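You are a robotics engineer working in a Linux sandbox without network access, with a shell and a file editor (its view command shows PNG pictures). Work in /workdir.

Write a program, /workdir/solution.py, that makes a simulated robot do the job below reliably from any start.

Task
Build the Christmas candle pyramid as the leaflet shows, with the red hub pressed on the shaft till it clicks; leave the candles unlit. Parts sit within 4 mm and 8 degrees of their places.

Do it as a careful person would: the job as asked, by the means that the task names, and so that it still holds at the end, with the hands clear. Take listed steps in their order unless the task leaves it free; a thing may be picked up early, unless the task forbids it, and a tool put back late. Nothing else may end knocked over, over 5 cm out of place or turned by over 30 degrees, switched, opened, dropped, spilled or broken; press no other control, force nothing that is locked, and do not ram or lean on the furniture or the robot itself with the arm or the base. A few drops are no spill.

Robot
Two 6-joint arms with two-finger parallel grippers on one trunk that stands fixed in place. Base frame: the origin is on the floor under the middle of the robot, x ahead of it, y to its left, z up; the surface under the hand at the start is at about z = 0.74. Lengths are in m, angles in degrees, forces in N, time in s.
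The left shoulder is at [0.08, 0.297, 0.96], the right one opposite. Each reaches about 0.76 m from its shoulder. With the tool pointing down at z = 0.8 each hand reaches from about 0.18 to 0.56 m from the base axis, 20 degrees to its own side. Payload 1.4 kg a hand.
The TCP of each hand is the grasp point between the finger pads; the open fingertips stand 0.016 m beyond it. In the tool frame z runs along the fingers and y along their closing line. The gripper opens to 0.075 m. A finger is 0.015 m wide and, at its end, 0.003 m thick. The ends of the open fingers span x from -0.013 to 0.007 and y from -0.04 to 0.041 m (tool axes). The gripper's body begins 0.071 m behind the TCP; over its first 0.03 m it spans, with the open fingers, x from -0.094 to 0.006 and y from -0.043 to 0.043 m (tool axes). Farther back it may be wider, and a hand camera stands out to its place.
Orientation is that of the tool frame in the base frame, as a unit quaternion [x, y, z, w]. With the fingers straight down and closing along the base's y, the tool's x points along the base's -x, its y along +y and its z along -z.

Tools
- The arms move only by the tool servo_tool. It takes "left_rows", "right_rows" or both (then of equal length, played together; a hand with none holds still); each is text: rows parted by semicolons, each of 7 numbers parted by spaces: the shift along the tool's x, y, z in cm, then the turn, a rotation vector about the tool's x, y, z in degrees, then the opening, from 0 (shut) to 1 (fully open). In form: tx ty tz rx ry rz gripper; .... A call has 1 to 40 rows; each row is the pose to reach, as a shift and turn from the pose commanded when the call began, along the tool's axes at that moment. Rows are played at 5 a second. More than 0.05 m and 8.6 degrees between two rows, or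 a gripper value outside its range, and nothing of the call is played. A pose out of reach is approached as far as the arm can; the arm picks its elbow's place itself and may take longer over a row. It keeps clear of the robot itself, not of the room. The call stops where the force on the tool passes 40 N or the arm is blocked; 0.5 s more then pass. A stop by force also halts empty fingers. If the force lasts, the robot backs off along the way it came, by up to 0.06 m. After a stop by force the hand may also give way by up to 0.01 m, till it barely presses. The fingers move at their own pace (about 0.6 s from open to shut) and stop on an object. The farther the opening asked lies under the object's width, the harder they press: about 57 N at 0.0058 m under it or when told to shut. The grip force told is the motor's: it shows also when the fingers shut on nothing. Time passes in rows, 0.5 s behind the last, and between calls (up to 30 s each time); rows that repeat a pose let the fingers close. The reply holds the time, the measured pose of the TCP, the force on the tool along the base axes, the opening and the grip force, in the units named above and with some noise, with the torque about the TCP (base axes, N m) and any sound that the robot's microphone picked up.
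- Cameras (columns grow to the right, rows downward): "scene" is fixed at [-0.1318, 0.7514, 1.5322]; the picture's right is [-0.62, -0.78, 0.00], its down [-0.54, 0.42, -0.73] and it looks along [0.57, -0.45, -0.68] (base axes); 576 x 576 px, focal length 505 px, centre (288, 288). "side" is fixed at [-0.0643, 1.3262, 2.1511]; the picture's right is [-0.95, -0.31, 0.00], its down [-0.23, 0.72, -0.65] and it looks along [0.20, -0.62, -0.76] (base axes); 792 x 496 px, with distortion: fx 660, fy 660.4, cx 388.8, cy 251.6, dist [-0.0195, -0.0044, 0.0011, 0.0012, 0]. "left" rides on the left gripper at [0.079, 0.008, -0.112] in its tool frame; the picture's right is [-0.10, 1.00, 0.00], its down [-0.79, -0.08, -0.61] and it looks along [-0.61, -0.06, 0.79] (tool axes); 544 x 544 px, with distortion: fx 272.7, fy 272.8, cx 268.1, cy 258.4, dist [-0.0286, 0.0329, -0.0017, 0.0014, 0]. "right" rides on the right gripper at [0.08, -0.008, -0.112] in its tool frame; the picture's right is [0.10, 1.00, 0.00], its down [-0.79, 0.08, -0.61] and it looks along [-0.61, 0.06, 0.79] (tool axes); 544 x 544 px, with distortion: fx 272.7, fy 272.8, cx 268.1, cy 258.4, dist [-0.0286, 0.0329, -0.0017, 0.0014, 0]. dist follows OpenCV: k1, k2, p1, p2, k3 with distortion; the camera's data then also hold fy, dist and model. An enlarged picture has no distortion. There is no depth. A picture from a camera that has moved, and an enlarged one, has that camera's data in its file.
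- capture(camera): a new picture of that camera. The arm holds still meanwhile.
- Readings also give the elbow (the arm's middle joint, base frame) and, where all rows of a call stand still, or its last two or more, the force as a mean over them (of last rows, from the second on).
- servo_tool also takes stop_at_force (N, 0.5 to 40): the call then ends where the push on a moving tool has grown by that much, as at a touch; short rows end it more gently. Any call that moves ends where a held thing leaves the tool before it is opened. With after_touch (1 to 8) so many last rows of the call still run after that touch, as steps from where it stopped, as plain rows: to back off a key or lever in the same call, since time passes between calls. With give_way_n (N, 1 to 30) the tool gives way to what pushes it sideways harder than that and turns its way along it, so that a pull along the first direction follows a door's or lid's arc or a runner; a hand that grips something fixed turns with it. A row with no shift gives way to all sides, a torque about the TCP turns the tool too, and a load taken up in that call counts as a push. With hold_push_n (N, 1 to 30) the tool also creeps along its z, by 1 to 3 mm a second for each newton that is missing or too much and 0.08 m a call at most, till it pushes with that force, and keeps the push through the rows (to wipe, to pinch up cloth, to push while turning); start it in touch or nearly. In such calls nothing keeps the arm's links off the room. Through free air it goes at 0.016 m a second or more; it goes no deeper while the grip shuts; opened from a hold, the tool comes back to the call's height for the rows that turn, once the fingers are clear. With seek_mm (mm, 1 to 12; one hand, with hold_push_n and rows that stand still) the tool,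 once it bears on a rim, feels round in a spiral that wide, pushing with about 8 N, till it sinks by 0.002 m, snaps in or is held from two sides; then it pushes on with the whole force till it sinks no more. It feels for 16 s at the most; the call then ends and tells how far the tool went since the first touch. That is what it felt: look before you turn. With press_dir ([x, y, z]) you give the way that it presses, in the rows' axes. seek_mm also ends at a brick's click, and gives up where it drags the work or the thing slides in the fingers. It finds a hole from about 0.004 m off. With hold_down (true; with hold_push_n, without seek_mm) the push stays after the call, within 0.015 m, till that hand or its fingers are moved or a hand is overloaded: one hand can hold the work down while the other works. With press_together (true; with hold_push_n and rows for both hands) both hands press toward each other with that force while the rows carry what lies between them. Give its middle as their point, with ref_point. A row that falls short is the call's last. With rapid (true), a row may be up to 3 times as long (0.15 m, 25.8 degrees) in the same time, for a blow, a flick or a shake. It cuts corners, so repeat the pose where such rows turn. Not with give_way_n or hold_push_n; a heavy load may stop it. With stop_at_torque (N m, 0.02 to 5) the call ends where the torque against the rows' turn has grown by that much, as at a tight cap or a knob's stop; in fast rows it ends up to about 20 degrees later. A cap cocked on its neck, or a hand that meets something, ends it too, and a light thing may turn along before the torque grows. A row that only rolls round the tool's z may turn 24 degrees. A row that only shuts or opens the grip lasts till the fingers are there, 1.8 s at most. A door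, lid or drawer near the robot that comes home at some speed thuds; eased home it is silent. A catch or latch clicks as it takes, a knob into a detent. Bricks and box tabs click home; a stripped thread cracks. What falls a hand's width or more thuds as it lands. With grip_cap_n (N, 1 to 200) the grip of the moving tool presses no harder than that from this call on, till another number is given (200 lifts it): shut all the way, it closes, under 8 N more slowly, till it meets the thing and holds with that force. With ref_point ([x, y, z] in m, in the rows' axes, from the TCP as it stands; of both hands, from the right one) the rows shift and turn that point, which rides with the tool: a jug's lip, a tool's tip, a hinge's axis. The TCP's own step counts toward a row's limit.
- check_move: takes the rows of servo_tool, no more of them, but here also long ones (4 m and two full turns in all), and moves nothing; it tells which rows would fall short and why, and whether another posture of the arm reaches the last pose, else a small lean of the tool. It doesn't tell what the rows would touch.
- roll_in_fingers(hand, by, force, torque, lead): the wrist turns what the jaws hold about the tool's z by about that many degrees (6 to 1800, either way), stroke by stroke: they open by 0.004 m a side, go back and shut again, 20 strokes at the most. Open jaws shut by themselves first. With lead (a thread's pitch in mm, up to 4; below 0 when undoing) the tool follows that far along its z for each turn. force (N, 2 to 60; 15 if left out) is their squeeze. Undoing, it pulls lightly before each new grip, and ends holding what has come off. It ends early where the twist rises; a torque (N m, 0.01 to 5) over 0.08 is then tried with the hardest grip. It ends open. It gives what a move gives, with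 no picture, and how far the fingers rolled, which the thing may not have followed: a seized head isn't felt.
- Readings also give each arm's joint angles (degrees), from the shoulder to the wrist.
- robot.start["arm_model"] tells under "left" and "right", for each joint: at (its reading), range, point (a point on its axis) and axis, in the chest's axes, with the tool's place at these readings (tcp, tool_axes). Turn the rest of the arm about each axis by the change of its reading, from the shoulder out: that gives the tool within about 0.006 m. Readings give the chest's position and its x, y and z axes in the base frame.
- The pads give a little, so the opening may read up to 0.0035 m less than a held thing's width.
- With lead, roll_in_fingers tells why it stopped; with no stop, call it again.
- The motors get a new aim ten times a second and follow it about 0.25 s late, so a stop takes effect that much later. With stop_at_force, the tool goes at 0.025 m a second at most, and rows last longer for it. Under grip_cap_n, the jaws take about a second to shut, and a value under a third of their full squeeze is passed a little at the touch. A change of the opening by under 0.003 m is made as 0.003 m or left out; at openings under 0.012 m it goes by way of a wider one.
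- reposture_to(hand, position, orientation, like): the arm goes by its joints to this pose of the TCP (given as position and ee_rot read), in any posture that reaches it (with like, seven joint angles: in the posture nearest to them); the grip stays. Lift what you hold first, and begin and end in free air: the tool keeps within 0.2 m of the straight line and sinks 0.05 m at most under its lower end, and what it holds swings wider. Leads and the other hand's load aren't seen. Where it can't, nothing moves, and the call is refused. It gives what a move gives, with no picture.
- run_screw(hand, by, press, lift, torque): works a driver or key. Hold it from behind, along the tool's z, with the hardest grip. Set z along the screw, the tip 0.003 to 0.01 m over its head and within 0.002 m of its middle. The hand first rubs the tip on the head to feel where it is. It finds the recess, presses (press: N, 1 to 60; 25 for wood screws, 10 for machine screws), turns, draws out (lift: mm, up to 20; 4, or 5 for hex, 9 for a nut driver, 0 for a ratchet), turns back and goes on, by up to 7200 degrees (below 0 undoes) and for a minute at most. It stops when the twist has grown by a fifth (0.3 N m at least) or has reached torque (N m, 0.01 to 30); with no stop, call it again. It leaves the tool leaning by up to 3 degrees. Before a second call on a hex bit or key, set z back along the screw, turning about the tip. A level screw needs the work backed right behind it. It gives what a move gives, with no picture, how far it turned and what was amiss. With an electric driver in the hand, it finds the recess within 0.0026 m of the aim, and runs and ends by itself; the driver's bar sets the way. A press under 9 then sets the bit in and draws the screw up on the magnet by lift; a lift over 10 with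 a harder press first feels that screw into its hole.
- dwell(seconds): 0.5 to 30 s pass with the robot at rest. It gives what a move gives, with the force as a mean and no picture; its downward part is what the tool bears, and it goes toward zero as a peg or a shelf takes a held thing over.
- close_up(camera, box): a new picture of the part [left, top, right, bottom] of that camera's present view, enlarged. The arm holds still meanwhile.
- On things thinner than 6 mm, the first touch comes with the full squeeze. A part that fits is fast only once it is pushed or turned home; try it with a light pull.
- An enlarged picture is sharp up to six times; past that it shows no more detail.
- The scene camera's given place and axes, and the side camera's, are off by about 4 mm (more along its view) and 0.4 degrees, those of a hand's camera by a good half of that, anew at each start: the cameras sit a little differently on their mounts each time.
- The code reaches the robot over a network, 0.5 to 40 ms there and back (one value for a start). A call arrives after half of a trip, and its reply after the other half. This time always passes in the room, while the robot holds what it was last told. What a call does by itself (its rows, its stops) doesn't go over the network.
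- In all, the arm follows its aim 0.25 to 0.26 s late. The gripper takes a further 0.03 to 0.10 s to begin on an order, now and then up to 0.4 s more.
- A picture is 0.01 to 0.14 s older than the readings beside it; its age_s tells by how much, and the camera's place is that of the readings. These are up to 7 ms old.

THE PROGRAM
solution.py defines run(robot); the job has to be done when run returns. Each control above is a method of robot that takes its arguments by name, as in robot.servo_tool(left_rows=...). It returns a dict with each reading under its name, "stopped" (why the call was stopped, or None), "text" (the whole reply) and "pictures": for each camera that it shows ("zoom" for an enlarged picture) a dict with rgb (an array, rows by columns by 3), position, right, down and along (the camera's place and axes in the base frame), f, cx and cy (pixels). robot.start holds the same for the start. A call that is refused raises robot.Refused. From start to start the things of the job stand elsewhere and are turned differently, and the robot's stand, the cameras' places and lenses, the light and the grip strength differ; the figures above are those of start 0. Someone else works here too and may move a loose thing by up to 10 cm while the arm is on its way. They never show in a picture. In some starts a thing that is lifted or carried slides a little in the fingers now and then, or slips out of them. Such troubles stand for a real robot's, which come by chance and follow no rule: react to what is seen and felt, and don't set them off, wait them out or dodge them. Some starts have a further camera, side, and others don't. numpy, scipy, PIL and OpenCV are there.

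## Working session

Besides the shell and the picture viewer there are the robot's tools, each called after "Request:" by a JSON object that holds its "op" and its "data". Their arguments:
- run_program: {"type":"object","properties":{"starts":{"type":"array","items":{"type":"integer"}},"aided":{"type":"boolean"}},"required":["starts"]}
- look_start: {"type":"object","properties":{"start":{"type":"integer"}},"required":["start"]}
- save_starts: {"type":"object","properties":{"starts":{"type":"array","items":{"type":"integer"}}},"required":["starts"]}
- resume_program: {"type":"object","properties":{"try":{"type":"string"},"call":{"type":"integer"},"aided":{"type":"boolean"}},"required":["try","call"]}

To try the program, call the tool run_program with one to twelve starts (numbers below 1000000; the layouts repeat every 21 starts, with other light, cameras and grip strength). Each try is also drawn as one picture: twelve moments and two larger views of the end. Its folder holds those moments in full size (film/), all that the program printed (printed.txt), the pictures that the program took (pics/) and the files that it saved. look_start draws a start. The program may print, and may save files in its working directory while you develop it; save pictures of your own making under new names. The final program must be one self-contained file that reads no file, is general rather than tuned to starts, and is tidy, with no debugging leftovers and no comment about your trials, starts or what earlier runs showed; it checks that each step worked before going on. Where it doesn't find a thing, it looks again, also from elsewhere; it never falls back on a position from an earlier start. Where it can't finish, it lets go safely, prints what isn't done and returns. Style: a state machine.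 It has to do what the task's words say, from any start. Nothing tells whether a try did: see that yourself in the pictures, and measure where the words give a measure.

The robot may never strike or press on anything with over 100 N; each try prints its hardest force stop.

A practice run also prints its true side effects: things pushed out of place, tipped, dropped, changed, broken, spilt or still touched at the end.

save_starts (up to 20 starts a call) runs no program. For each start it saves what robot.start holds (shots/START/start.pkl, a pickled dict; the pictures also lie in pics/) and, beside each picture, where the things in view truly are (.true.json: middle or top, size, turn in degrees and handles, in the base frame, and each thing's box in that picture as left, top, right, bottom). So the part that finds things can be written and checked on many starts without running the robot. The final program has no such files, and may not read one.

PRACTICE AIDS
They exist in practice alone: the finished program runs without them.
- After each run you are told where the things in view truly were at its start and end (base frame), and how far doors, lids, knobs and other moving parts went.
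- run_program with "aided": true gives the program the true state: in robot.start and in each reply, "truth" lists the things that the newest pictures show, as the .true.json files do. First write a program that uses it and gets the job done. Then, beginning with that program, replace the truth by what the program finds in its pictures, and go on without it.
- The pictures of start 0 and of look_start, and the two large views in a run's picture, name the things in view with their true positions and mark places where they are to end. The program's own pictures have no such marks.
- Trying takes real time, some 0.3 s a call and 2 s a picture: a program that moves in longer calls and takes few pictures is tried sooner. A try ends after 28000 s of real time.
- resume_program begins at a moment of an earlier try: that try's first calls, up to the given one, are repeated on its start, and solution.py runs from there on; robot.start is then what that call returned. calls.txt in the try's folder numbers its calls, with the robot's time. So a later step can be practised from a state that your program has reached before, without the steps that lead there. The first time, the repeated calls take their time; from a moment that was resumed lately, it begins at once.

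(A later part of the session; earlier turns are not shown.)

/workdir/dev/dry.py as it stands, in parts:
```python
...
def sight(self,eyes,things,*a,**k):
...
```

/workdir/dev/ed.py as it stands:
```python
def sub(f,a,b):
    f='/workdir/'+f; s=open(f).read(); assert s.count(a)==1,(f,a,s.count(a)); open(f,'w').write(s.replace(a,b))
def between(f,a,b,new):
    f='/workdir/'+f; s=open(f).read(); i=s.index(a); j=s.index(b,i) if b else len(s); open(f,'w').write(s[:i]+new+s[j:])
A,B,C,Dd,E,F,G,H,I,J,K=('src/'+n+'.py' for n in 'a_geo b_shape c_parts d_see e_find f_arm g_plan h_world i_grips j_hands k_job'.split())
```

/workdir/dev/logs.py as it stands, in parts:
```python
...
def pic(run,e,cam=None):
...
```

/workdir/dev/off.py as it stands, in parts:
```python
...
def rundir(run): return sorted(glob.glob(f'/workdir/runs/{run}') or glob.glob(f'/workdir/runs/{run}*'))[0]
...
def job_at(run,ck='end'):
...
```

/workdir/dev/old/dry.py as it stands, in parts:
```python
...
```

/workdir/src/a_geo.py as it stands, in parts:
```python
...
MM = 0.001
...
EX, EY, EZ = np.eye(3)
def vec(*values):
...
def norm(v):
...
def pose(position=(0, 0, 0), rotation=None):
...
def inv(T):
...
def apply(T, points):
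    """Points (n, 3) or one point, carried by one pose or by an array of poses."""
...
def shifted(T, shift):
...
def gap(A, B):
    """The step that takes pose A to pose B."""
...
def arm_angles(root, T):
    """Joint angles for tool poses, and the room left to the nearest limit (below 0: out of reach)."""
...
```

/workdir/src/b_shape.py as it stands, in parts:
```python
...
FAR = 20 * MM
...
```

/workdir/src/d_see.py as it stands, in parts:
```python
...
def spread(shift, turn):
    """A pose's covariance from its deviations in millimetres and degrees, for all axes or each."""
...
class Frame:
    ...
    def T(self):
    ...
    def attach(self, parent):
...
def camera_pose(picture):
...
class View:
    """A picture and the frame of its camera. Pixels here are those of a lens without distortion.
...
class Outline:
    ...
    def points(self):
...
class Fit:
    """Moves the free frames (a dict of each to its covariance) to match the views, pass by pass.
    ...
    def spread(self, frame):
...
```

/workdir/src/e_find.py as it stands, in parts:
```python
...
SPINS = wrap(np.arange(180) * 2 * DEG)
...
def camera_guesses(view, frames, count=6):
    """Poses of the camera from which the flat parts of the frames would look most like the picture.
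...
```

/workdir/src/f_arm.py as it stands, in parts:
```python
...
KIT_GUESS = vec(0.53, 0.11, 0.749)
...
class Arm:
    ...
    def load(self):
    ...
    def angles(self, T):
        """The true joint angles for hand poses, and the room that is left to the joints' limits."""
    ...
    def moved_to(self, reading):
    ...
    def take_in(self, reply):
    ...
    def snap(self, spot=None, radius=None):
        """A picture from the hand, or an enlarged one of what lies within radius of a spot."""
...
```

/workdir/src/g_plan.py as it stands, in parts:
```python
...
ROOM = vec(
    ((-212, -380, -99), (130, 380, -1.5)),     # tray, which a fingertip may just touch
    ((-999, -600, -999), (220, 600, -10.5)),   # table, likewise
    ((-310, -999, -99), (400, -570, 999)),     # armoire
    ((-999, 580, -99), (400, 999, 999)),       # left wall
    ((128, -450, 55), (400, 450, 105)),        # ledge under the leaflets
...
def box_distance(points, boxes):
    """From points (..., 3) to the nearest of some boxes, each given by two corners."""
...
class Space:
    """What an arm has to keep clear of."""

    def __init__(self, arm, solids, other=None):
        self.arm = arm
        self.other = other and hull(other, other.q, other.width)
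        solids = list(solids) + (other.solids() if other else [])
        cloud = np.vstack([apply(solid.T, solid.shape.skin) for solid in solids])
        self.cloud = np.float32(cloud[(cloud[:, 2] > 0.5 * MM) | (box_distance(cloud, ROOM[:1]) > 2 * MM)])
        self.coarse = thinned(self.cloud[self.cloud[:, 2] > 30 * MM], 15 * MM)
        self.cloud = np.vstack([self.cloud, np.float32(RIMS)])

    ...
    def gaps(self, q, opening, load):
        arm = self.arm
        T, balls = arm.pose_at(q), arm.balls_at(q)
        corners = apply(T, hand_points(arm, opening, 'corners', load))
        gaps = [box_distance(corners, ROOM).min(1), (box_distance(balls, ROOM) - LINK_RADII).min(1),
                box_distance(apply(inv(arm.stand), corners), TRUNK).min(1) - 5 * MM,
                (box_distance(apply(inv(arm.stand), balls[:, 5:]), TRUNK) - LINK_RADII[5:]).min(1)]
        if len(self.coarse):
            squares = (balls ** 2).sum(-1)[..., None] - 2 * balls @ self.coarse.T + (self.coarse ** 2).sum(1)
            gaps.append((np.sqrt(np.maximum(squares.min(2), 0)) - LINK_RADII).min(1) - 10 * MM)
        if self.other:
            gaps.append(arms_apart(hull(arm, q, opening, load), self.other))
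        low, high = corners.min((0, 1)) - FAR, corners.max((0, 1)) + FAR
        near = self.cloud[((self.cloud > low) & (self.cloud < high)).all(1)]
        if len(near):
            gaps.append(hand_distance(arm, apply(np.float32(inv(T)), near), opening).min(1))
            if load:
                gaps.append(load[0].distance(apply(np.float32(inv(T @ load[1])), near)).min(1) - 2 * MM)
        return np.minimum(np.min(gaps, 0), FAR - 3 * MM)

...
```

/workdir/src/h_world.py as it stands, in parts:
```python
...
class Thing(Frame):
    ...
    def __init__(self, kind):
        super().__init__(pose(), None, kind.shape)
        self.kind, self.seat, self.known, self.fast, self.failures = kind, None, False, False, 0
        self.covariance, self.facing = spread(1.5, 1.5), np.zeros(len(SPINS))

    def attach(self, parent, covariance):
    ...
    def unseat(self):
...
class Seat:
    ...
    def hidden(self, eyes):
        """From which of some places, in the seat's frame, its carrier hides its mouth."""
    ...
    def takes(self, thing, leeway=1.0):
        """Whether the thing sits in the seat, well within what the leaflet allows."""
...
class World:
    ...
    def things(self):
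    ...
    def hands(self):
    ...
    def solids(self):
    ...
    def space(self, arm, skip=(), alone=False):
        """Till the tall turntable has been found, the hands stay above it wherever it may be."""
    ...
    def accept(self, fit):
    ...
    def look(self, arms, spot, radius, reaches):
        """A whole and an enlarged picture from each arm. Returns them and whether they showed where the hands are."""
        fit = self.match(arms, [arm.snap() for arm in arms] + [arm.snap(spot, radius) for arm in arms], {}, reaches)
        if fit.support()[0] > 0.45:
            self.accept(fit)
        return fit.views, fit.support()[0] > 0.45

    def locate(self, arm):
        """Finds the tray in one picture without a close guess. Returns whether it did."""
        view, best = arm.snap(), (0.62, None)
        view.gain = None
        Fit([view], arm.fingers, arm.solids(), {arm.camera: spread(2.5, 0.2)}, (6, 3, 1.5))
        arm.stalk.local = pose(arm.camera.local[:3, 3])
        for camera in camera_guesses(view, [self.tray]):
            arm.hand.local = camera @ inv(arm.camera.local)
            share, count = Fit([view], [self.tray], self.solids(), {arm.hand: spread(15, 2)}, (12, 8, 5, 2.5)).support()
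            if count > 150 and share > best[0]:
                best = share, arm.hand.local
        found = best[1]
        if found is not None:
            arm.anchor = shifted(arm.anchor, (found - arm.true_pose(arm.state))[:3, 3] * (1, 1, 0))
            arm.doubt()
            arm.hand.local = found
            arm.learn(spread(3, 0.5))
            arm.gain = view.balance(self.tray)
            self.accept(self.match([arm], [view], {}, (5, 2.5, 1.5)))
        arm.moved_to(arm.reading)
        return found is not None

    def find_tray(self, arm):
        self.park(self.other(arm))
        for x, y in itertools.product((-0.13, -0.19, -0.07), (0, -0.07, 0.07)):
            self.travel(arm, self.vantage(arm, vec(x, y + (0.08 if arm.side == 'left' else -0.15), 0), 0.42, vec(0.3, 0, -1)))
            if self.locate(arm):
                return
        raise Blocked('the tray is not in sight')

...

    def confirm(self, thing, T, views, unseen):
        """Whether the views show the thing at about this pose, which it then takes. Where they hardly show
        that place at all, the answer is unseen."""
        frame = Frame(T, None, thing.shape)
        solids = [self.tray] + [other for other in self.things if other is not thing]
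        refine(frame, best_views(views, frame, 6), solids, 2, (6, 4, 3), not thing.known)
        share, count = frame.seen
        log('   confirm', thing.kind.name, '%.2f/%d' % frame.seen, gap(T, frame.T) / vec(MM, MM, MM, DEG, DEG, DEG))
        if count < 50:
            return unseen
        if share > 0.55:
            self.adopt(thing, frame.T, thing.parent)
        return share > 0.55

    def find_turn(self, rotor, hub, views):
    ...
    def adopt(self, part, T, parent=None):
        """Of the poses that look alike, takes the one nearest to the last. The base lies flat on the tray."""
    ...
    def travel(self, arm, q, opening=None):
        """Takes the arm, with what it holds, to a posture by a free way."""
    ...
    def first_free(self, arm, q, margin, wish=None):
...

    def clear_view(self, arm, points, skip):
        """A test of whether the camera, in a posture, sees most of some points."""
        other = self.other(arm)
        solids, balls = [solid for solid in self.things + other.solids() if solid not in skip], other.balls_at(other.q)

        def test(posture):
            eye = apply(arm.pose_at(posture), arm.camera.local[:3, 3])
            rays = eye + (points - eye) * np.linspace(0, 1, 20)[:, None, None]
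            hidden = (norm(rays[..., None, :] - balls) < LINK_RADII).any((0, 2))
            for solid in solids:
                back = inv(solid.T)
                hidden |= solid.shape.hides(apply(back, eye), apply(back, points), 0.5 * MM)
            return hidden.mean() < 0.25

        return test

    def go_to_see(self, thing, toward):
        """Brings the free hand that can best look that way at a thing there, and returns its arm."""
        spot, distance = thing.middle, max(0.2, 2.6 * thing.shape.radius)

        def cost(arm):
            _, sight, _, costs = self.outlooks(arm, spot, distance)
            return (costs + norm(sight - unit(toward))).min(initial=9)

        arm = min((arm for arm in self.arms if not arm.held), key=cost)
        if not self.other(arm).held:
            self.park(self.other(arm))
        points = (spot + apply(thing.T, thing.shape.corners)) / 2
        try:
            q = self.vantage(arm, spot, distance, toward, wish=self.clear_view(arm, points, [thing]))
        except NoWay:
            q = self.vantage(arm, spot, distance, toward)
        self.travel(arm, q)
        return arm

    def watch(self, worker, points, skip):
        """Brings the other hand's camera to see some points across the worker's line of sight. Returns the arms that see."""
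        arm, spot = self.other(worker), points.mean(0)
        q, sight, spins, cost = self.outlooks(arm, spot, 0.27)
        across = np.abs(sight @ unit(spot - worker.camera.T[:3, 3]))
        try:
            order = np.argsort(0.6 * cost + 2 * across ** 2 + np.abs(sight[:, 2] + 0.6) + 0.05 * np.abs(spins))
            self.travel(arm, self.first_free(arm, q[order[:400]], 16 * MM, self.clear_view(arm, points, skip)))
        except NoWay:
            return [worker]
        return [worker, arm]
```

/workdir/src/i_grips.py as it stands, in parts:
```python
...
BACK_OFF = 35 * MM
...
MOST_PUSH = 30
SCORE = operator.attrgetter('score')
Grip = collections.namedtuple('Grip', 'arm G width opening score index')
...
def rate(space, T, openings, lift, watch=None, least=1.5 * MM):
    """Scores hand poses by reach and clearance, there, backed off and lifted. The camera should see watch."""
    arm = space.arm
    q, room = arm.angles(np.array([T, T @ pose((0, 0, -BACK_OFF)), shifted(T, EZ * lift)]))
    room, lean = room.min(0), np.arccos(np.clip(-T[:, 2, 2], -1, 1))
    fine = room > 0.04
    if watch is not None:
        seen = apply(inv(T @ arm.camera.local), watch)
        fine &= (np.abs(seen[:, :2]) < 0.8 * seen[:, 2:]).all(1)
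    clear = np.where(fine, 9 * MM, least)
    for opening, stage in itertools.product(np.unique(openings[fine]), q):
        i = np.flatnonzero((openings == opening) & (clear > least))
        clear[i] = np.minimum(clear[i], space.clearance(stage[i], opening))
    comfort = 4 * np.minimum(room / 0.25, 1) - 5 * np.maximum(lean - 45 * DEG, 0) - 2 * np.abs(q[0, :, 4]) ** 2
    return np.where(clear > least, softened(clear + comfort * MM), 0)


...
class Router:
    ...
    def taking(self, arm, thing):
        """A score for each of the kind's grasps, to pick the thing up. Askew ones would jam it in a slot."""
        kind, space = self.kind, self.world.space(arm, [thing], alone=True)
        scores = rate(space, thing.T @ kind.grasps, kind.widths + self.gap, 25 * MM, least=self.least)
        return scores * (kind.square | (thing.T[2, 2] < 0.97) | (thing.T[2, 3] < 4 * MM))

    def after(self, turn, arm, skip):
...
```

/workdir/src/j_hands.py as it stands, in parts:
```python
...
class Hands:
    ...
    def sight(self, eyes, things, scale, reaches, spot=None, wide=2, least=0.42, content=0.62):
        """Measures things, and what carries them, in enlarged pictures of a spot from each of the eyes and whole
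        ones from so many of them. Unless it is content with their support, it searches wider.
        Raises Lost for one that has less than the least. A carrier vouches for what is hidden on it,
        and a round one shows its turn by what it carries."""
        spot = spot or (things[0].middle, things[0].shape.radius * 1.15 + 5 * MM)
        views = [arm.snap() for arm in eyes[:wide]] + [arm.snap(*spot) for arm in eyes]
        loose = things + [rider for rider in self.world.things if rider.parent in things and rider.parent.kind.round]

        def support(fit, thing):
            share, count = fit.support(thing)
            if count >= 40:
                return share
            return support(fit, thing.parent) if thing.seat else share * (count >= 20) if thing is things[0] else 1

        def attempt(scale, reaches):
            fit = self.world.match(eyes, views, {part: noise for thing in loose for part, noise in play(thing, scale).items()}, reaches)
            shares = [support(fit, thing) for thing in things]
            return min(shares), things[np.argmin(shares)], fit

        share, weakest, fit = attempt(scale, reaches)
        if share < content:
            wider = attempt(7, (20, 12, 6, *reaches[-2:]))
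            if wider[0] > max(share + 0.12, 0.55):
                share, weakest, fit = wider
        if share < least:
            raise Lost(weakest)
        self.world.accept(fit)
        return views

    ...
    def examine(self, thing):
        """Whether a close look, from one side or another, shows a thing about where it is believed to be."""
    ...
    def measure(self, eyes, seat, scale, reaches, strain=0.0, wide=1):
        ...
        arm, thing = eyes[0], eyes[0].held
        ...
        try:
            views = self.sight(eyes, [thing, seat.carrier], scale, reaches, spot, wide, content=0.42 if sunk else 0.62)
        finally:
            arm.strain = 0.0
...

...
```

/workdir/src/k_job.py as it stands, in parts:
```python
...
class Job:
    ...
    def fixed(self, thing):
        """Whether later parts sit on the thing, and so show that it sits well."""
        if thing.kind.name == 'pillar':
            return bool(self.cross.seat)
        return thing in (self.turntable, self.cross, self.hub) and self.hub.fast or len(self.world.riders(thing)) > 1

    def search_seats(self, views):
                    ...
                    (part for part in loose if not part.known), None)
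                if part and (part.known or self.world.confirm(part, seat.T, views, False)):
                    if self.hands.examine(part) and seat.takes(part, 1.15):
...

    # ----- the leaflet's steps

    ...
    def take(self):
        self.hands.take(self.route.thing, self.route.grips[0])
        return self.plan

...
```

View /workdir/tmp/a.png

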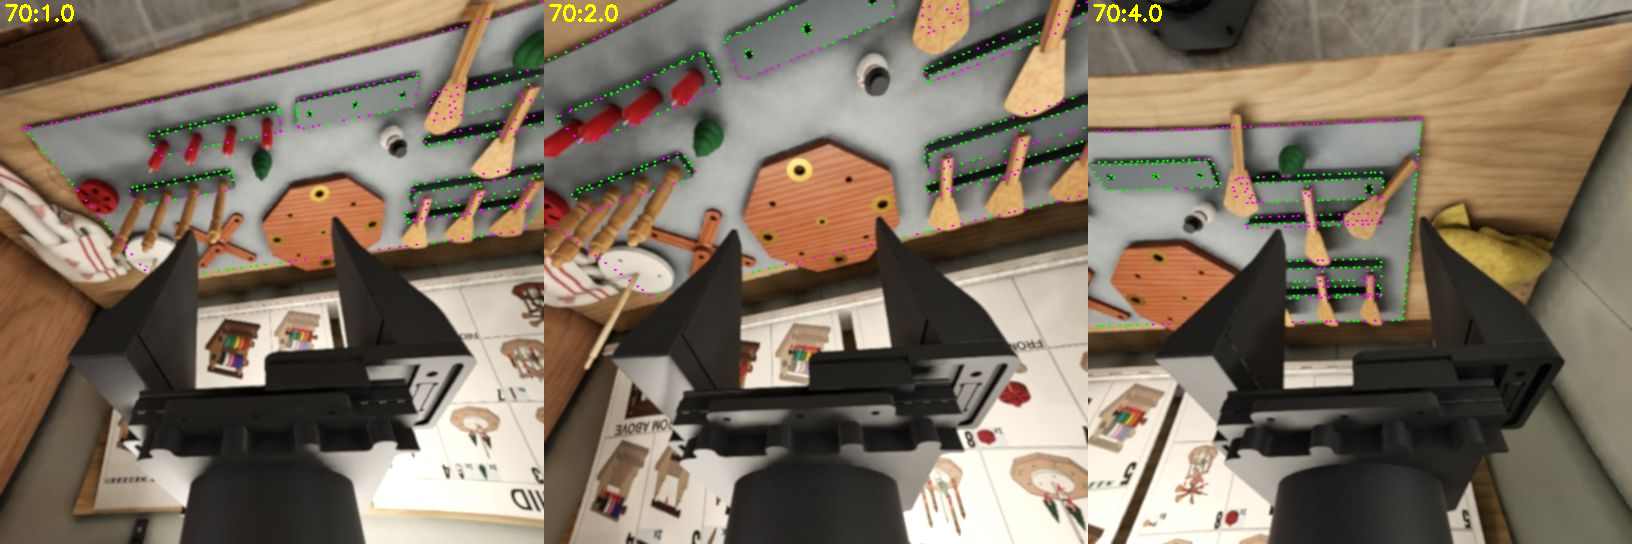

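```bash
cd /workdir/dev; export OMP_NUM_THREADS=1 OPENBLAS_NUM_THREADS=1; cat base.py | cut -c1-200; cat > t8.py <<'E'
from off import *
import sys
for run in sys.argv[1:]:
    d=rundir(run); L=load(d); job=job_at(run); w=job.world; out=[]
    for t in w.parts: t.known=False
    true={a.side:(a.state.copy(),a.anchor.copy()) for a in w.arms}; last=None; cnt=0
    for e in L:
        if e['name']=='servo_tool': last=e['r']
        if e['name']=='capture' and cnt<(12 if '70' in run else 1):
            cnt+=1; side=e['kw']['camera']; a=w.arms[side=='right']; p=pic(d,e)
            a.state,a.anchor=true[side]; a.take_in(last); a.moved_to(arm_angles(a.root,camera_pose(p)@inv(a.mount))[0]); T=a.hand.T
            a.state=a.state*0; a.anchor=pose(a.root-KIT_GUESS); a.moved_to(a.reading)
            view=View(p,a.camera,None); res=[]
            for cam in camera_guesses(view,[w.tray],12):
                a.hand.local=cam@inv(a.camera.local)
                s,c=Fit([view],[w.tray],w.solids(),{a.hand:spread(15,2)},(12,8,5,2.5)).support()
                res.append((s,c,norm(gap(T,a.hand.T)[:3])*1000))
            print(run,side,'right',['%.2f'%r[0] for r in res if r[2]<15][:4],'wrong',sorted(['%.2f/%d@%.0f'%r for r in res if r[2]>=15])[::-1][:3])
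E
python3 t8.py 035_start70 035_start63 035_start79 035_start82 034_start44 035_start71
```

```text
import sys,os; sys.path.insert(0,'/workdir/dev')
for _f in sorted(os.listdir('/workdir/src')):
    if _f.endswith('.py'): exec(compile(open('/workdir/src/'+_f).read(),_f,'exec'))
from logs import *
np.set_printoptions(precision=2,suppress=True,linewidth=190)
def save(f,im): cv2.imwrite(f,np.ascontiguousarray(im[:,:,::-1]))
def read_pose(r,h): return pose(r[h+'_position'],Rotation.from_quat(r[h+'_ee_rot']).as_matrix())
def overlay(view,frames,solids=None,scale=1,fit=None,size=None):
    if size: scale=size/view.rgb.shape[1]
    im=cv2.resize(view.rgb,None,fx=scale,fy=scale,interpolation=cv2.INTER_CUBIC if scale>=1 else cv2.INTER_AREA)
    if fit:
        for o,sup in zip(fit.outlines,np.split(getattr(fit,'marks',np.zeros(0)),np.cumsum([len(o) for o in fit.outlines])[:-1])):
            if o.view is view:
                px=view.distorted(view.pixels(o.points())[0])*scale
                for p,s in zip(px,sup): cv2.circle(im,tuple(np.int32((p-.5)*16)),10,(0,255,0) if s>.25 else (255,0,255),-1,cv2.LINE_AA,4)
    elif frames:
        o=Outline(view,frames,solids or frames,spacing=4/scale,most=2000)
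        for p in view.distorted(o.pixel)*scale: cv2.circle(im,tuple(np.int32((p-.5)*16)),8,(0,255,255),-1,cv2.LINE_AA,4)
    return im
def grid(ims,cols):
    h=max(i.shape[0] for i in ims); w=max(i.shape[1] for i in ims)
    out=np.zeros((h*((len(ims)+cols-1)//cols),w*cols,3),np.uint8)
    for k,i in enumerate(ims): out[h*(k//cols):h*(k//cols)+i.shape[0],w*(k%cols):w*(k%cols)+i.shape[1]]=i
    return out
035_start70 left right ['0.49', '0.57', '0.60', '0.57'] wrong ['0.47/430@35', '0.47/421@19', '0.45/423@31']
035_start70 left right ['0.61', '0.59', '0.61', '0.61'] wrong ['0.59/440@18', '0.59/435@18', '0.58/438@18']
035_start70 left right ['0.50', '0.58', '0.54', '0.58'] wrong ['0.51/424@28', '0.48/424@32', '0.43/421@48']
035_start70 left right ['0.60', '0.60', '0.61', '0.60'] wrong ['0.56/415@16', '0.55/414@16', '0.54/418@15']
035_start70 left right ['0.57', '0.59', '0.60', '0.58'] wrong ['0.53/435@17', '0.51/432@25', '0.50/433@54']
035_start70 left right ['0.57', '0.57', '0.57', '0.57'] wrong ['0.51/404@37', '0.46/441@108', '0.45/440@123']
035_start70 left right ['0.58', '0.58', '0.55', '0.57'] wrong ['0.57/434@23', '0.57/433@22', '0.57/432@23']
035_start70 left right ['0.64', '0.57'] wrong ['0.67/433@21', '0.33/430@88', '0.33/430@87']
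035_start70 left right ['0.61', '0.60', '0.61', '0.61'] wrong ['0.55/440@21', '0.49/438@34', '0.49/437@33']
035_start70 left right ['0.55', '0.57', '0.56', '0.59'] wrong ['0.54/431@23', '0.51/427@36', '0.50/427@36']
035_start70 left right ['0.61', '0.61', '0.61', '0.61'] wrong ['0.57/437@16', '0.56/435@17', '0.52/437@18']
035_start70 left right ['0.51', '0.58', '0.57', '0.57'] wrong ['0.51/422@30', '0.50/423@23', '0.43/427@18']
035_start63 left right ['0.61', '0.57', '0.60', '0.61'] wrong ['0.58/430@15', '0.51/431@17', '0.49/436@31']
035_start79 left right ['0.69', '0.70', '0.63', '0.70'] wrong ['0.63/406@19', '0.62/406@16', '0.52/410@59']
035_start82 left right ['0.74', '0.74', '0.73', '0.75'] wrong ['0.64/408@19', '0.56/412@19', '0.54/411@63']
034_start44 left right ['0.62', '0.62', '0.62', '0.60'] wrong ['0.48/415@19', '0.41/413@62']
035_start71 left right ['0.69', '0.62', '0.69', '0.69'] wrong []
```

```bash
cd /workdir/dev; cat > e1.py <<'E'
from ed import *
sub(J,"""        Raises Lost for one that has less than the least. A carrier vouches for what is hidden on it,
        and a round one shows its turn by what it carries.""","""        Raises Lost for one that has less than the least. A carrier vouches for what is hidden on or behind it,
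        and a round one shows its turn by what it carries.""")
sub(J,"share * (count >= 20) if thing is things[0] else 1","share * (count >= 20) if len(things) == 1 else 1")
sub(J,"spot, wide, content=0.42 if sunk else 0.62)","spot, wide, 0.3, 0.42 if sunk else 0.62)")
sub(H,'''    def clear_view(self, arm, points, skip):
        """A test of whether the camera, in a posture, sees most of some points."""''','''    def clear_view(self, arm, points, skip, most):
        """A test of whether less than a share of some points is hidden from the camera in a posture."""''')
sub(H,"return hidden.mean() < 0.25","return hidden.mean() < most")
sub(H,"wish=self.clear_view(arm, points, [thing]))","wish=self.clear_view(arm, points, [thing], 0.25))")
between(H,"""        try:
            order = np.argsort(0.6 * cost""",None,"""        q = q[np.argsort(0.6 * cost + 2 * across ** 2 + np.abs(sight[:, 2] + 0.6) + 0.05 * np.abs(spins))[:400]]
        for most in (0.25, 0.4, 0.7):
            with contextlib.suppress(NoWay):
                self.travel(arm, self.first_free(arm, q, 16 * MM, self.clear_view(arm, points, skip, most)))
                return [worker, arm]
        return [worker]
""")
sub(K,'''        """Whether later parts sit on the thing, and so show that it sits well."""
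        if thing.kind.name == 'pillar':
''','''        """Whether later parts sit on the thing, and so show that it sits well, or shut it in."""
        if thing.kind.name in ('pillar', 'tree', 'snowman'):
''')
sub(H,'''    def confirm(self, thing, T, views, unseen):''','''    def confirm(self, thing, T, views, unseen, least=0.55):''')
sub(H,'''        if share > 0.55:
            self.adopt(thing, frame.T, thing.parent)
        return share > 0.55
''','''        if share > least:
            self.adopt(thing, frame.T, thing.parent)
        return share > least
''')
between(K,"                if part and (part.known or self.world.confirm(part, seat.T, views, False)):","    # ----- the leaflet's steps","""                known = part and part.known
                if known or part and self.world.confirm(part, seat.T, views, False, 0.42):
                    shown = self.hands.examine(part)
                    part.known = shown or known
                    if shown:
                        part.attach(seat.carrier, part.covariance)
                        part.seat = seat
                        if not (seat.takes(part, 1.15) or self.fixed(part) and seat.takes(part, vec(2, 2, 1.2, 2, 2, 99))):
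                            part.unseat()

""")
sub(I,'''    """Scores hand poses by reach and clearance, there, backed off and lifted. The camera should see watch."""
    arm = space.arm
    q, room = arm.angles(np.array([T, T @ pose((0, 0, -BACK_OFF)), shifted(T, EZ * lift)]))
''','''    """Scores hand poses by reach and clearance, there, lifted and on the way in. The camera should see watch."""
    arm = space.arm
    q, room = arm.angles(np.array([T, shifted(T, EZ * lift), *(T @ pose((0, 0, -BACK_OFF * share)) for share in (1, 0.25, 0.55))]))
''')
sub(G,"""        cloud = np.vstack([apply(solid.T, solid.shape.skin) for solid in solids])
""","""        cloud = np.vstack([apply(solid.T, solid.shape.skin) for solid in solids] + [solids[0].shape.edges[:, :3]])
""")
sub(G,'''    """What an arm has to keep clear of."""''','''    """What an arm has to keep clear of. The first of the solids is the tray."""''')
sub(G,"""        gaps = [box_distance(corners, ROOM).min(1), (box""","""        furniture = box_distance(corners, ROOM).min(1)
        gaps = [furniture, 5 * furniture.clip(max=FAR) + 0 * MM, (box""")
sub(G,"5 * furniture.clip(max=FAR) + 0 * MM","5 * furniture")
sub(H,"""    The hub is fast once it has clicked.\"\"\"""","""    The hub is fast once it has clicked. Misses are the grasps that have failed to pick it up.\"\"\"""")
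sub(H,"""        self.covariance, self.facing = spread(1.5, 1.5), np.zeros(len(SPINS))
""","""        self.covariance, self.facing, self.misses = spread(1.5, 1.5), np.zeros(len(SPINS)), []
""")
sub(I,"""        return scores * (kind.square | (thing.T[2, 2] < 0.97) | (thing.T[2, 3] < 4 * MM))
""","""        for G in thing.misses:
            scores *= np.clip(norm(apply(kind.grasps, FINGERS) - apply(G, FINGERS)).max(1) / (20 * MM), 0.3, 1)
        return scores * (kind.square | (thing.T[2, 2] < 0.97) | (thing.T[2, 3] < 4 * MM))
""")
sub(I,"SCORE = operator","FINGERS = vec((0, -10, 10), (0, 10, 10), (-15, 0, -25)) * MM\nSCORE = operator")
sub(K,"""        self.hands.take(self.route.thing, self.route.grips[0])
""","""        thing, grip = self.route.thing, self.route.grips[0]
        thing.misses.append(grip.G)
        self.hands.take(thing, grip)
        thing.misses.clear()
""")
sub(H,'''    def locate(self, arm):
        """Finds the tray in one picture without a close guess. Returns whether it did."""
        view, best = arm.snap(), (0.62, None)
''','''    def locate(self, arm, least):
        """Finds the tray, with at least so much support, in one picture without a close guess. Returns whether it did."""
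        view, best = arm.snap(), (least, None)
''')
sub(H,"{arm.hand: spread(15, 2)}, (12, 8, 5, 2.5))","{arm.hand: spread(15, 2)}, (12, 12, 8, 5, 2.5))")
sub(H,"""        for x, y in itertools.product((-0.13, -0.19, -0.07), (0, -0.07, 0.07)):
""","""        for k, (x, y) in enumerate(itertools.product((-0.13, -0.19, -0.07), (0, -0.07, 0.07))):
""")
sub(H,"if self.locate(arm):","if self.locate(arm, 0.6 - 0.017 * k):")
sub(H,"""        if fit.support()[0] > 0.45:
            self.accept(fit)
        return fit.views, fit.support()[0] > 0.45
""","""        sure = fit.support()[0] > 0.42
        if sure:
            self.accept(fit)
        return fit.views, sure
""")
E
python3 e1.py; cd ..; for s in "73 878 915" "80 828 840" "82 1144 1150" "72 617 625"; do set -- $s; echo "--- $1"; awk -v a=$2 -v b=$3 '/^== /{n=$4} n>=a && n<=b' runs/035_start$1/dev.txt | grep -v -E "hover|confirm|turntable  |base   |^     look" | cut -c1-200 | head -32; done; grep -B14 "== plan call 885" runs/035_start73/dev.txt | grep -E "route|width" | cut -c1-200
```

```text
--- 73
== plan call 885 cpu 149
   route paddle 0.0 [] turn 0 29.9s
!! trouble NoWay('no grip brings the paddle to its place') 
== recover call 885 cpu 165
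   regain 0.89 [ 0.51 -0.19 -0.39 -1.08  0.48 -0.95]
== plan call 892 cpu 167
   route paddle 0.0 [] turn 0 16.3s
!! trouble NoWay('no grip brings the paddle to its place') 
== recover call 892 cpu 183
   regain 0.93 [-0.04 -0.07  0.01 -0.06 -0.02 -0.05]
== plan call 898 cpu 184
   route paddle 0.0 [] turn 0 49.0s
!! trouble NoWay('no grip brings the paddle to its place') 
== recover call 898 cpu 206
   regain 0.95 [ 0.05 -0.23  0.06 -0.11 -0.03 -0.22]
== plan call 904 cpu 207
   route paddle 0.0 [] turn 0 34.5s
!! trouble NoWay('no grip brings the paddle to its place') 
== recover call 904 cpu 228
   regain 0.92 [-0.02  0.17  0.06 -0.05  0.05 -0.01]
== lay_down call 910 cpu 230
--- 80
== verify call 828 cpu 122
== choose call 828 cpu 122
== plan call 828 cpu 122
   route paddle 5.6 [('left', 48, array([35.,  0., 19.]))] turn 0 3.2s
== take call 828 cpu 124
!! trouble NoWay('no free way') 
== recover call 829 cpu 126
== survey call 830 cpu 126
   rotor 0.75 [0.0, -0.0]
       snowman   0.73/166  -0.2   0.2   0.2   1.0   1.2  -0.2 | sd   0.6   0.9   0.4   0.5   0.8  11.3
       turntable 0.94/186   0.1  -0.3   0.2  -0.3   0.0  -0.3 | sd   0.4   0.5   0.4   0.3   0.3   1.7
   facing 11.9 -5.4 yaw 111
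   examined snowman True [-0.07  0.21 -0.16 -0.28 -0.47  2.36]
--- 82
== steer call 1144 cpu 213
   stroke turntable paddle left lean 60 at [29.51 -0.   19.29] -71 [0. 0. 0.] share 1.00 4.7
       paddle    0.89/161  -0.0  -0.1   0.2   0.1  -0.8   0.0 | sd   0.7   0.7   0.3   0.6   0.6   2.4
       hub       0.81/101   0.6   0.4   0.2  -0.1  -0.3   0.0 | sd   0.6   0.5   0.4   0.6   0.6   0.5
       turntable 0.88/66   -0.5   0.4   0.2  -0.5  -0.1   3.2 | sd   0.7   0.7   0.4   0.3   0.3   2.4
!! trouble NoWay('out of reach') 
== recover call 1147 cpu 215
   withdraw NoWay('out of reach')
   settle left [ 0.46  0.26 -2.   -0.    0.61 -0.1 ] [-0.4   0.4  -0.8  -0.06  0.15 -0.01] 0.7999999999999545 None
--- 72
== verify call 617 cpu 99
== choose call 617 cpu 99
== plan call 617 cpu 99
   route hub 12.4 [('right', 42, array([-1., -1., 34.]))] turn 0 0.4s
== take call 617 cpu 99
       hub       0.92/351   0.5  -0.5  -1.3  -0.2   0.2  -0.1 | sd   0.9   0.2   0.4   0.5   0.4   0.9
       hub       0.83/354   0.0   0.0   0.0  -0.0   0.1  -0.0 | sd   0.6   0.2   0.3   0.3   0.3   0.8
   grasp miss [-0.25  2.27  0.21] [-2.3   0.69  1.5 ]
       hub       0.84/357   0.1   0.0  -0.0  -0.0   0.0  -0.0 | sd   0.5   0.2   0.2   0.3   0.2   0.8
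   grasp miss [-0.43  0.84 -0.85] [-3.1  -0.81  0.2 ]
   width 25.1 16.0
!! trouble Lost('the hub is not where it was') 
   route paddle 3.2 [('left', 75, array([15., -4., 19.])), ('right', 60, array([35.,  0., 25.]))] turn 0 11.2s
   width 9.9 12.5
```

```bash
cd /workdir && ls && cat dev/mk.sh dev/all.sh && wc -l src/* && ls runs | tail -15
```

```text
__pycache__
dev
pics
runs
shots
solution.py
src
start0
tmp
#!/bin/bash
# dev build: sources, hooks and extra lines; mk.sh [-s STOP] [-r RUN CALL] [files]
cd /workdir; X=""
while [[ $1 == -* ]]; do case $1 in
 -s) X+="STOP_AT='$2'"$'\n'; shift 2;;
 -r) X+=$(python3 - <<P
import pickle,base64,glob
c=pickle.load(open(glob.glob('runs/$2*/ck%04d.pkl'%$3)[0],'rb')); c['pictures']={s:dict(a['lens']) for s,a in zip(('left','right'),c['arms'])}
print('RESUME=%r'%base64.b64encode(pickle.dumps(c)))
P
)$'\n'; shift 3;;
esac; done
(cat src/*.py dev/rec.py dev/hook.py; echo "$X"; cat /dev/null "$@") > solution.py; python3 -m py_compile solution.py
#!/bin/bash
cd /workdir/dev; export OMP_NUM_THREADS=1 OPENBLAS_NUM_THREADS=1
(python3 dry.py ${A:-0 2 4 6 8 10 12 14 16 18 20} > ../tmp/o1 2>&1 & python3 dry.py ${B:-1 3 5 7 9 11 13 15 17 19} > ../tmp/o2 2>&1; wait); sort -n ../tmp/o1 ../tmp/o2 | cut -c1-190
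   186 src/a_geo.py
   213 src/b_shape.py
   118 src/c_parts.py
   321 src/d_see.py
   279 src/e_find.py
   266 src/f_arm.py
   156 src/g_plan.py
   399 src/h_world.py
   286 src/i_grips.py
   391 src/j_hands.py
   317 src/k_job.py
  2932 total
034_start56
034_start57
034_start60
035_start63
035_start64
035_start70
035_start71
035_start72
035_start73
035_start75
035_start76
035_start79
035_start80
035_start82
035_start83
```

```bash
cd /workdir && dev/mk.sh && A="0 13 6" B="8 10 14" timeout 570 dev/all.sh
```

```text
0 kit 502 212 seated 20 over 3 steer 5 calls 482 pics 638 108s None 
6 kit 583 161 seated 20 over 4 steer 5 calls 491 pics 644 82s None 
8 kit 556 6 seated 20 over 5 steer 6 calls 503 pics 658 125s None 
10 kit 506 71 seated 20 over 6 steer 3 calls 486 pics 646 117s None 
13 kit 566 126 seated 20 over 5 steer 5 calls 497 pics 652 123s None 
14 kit 579 158 seated 20 over 1 steer 9 calls 492 pics 644 111s None 
```

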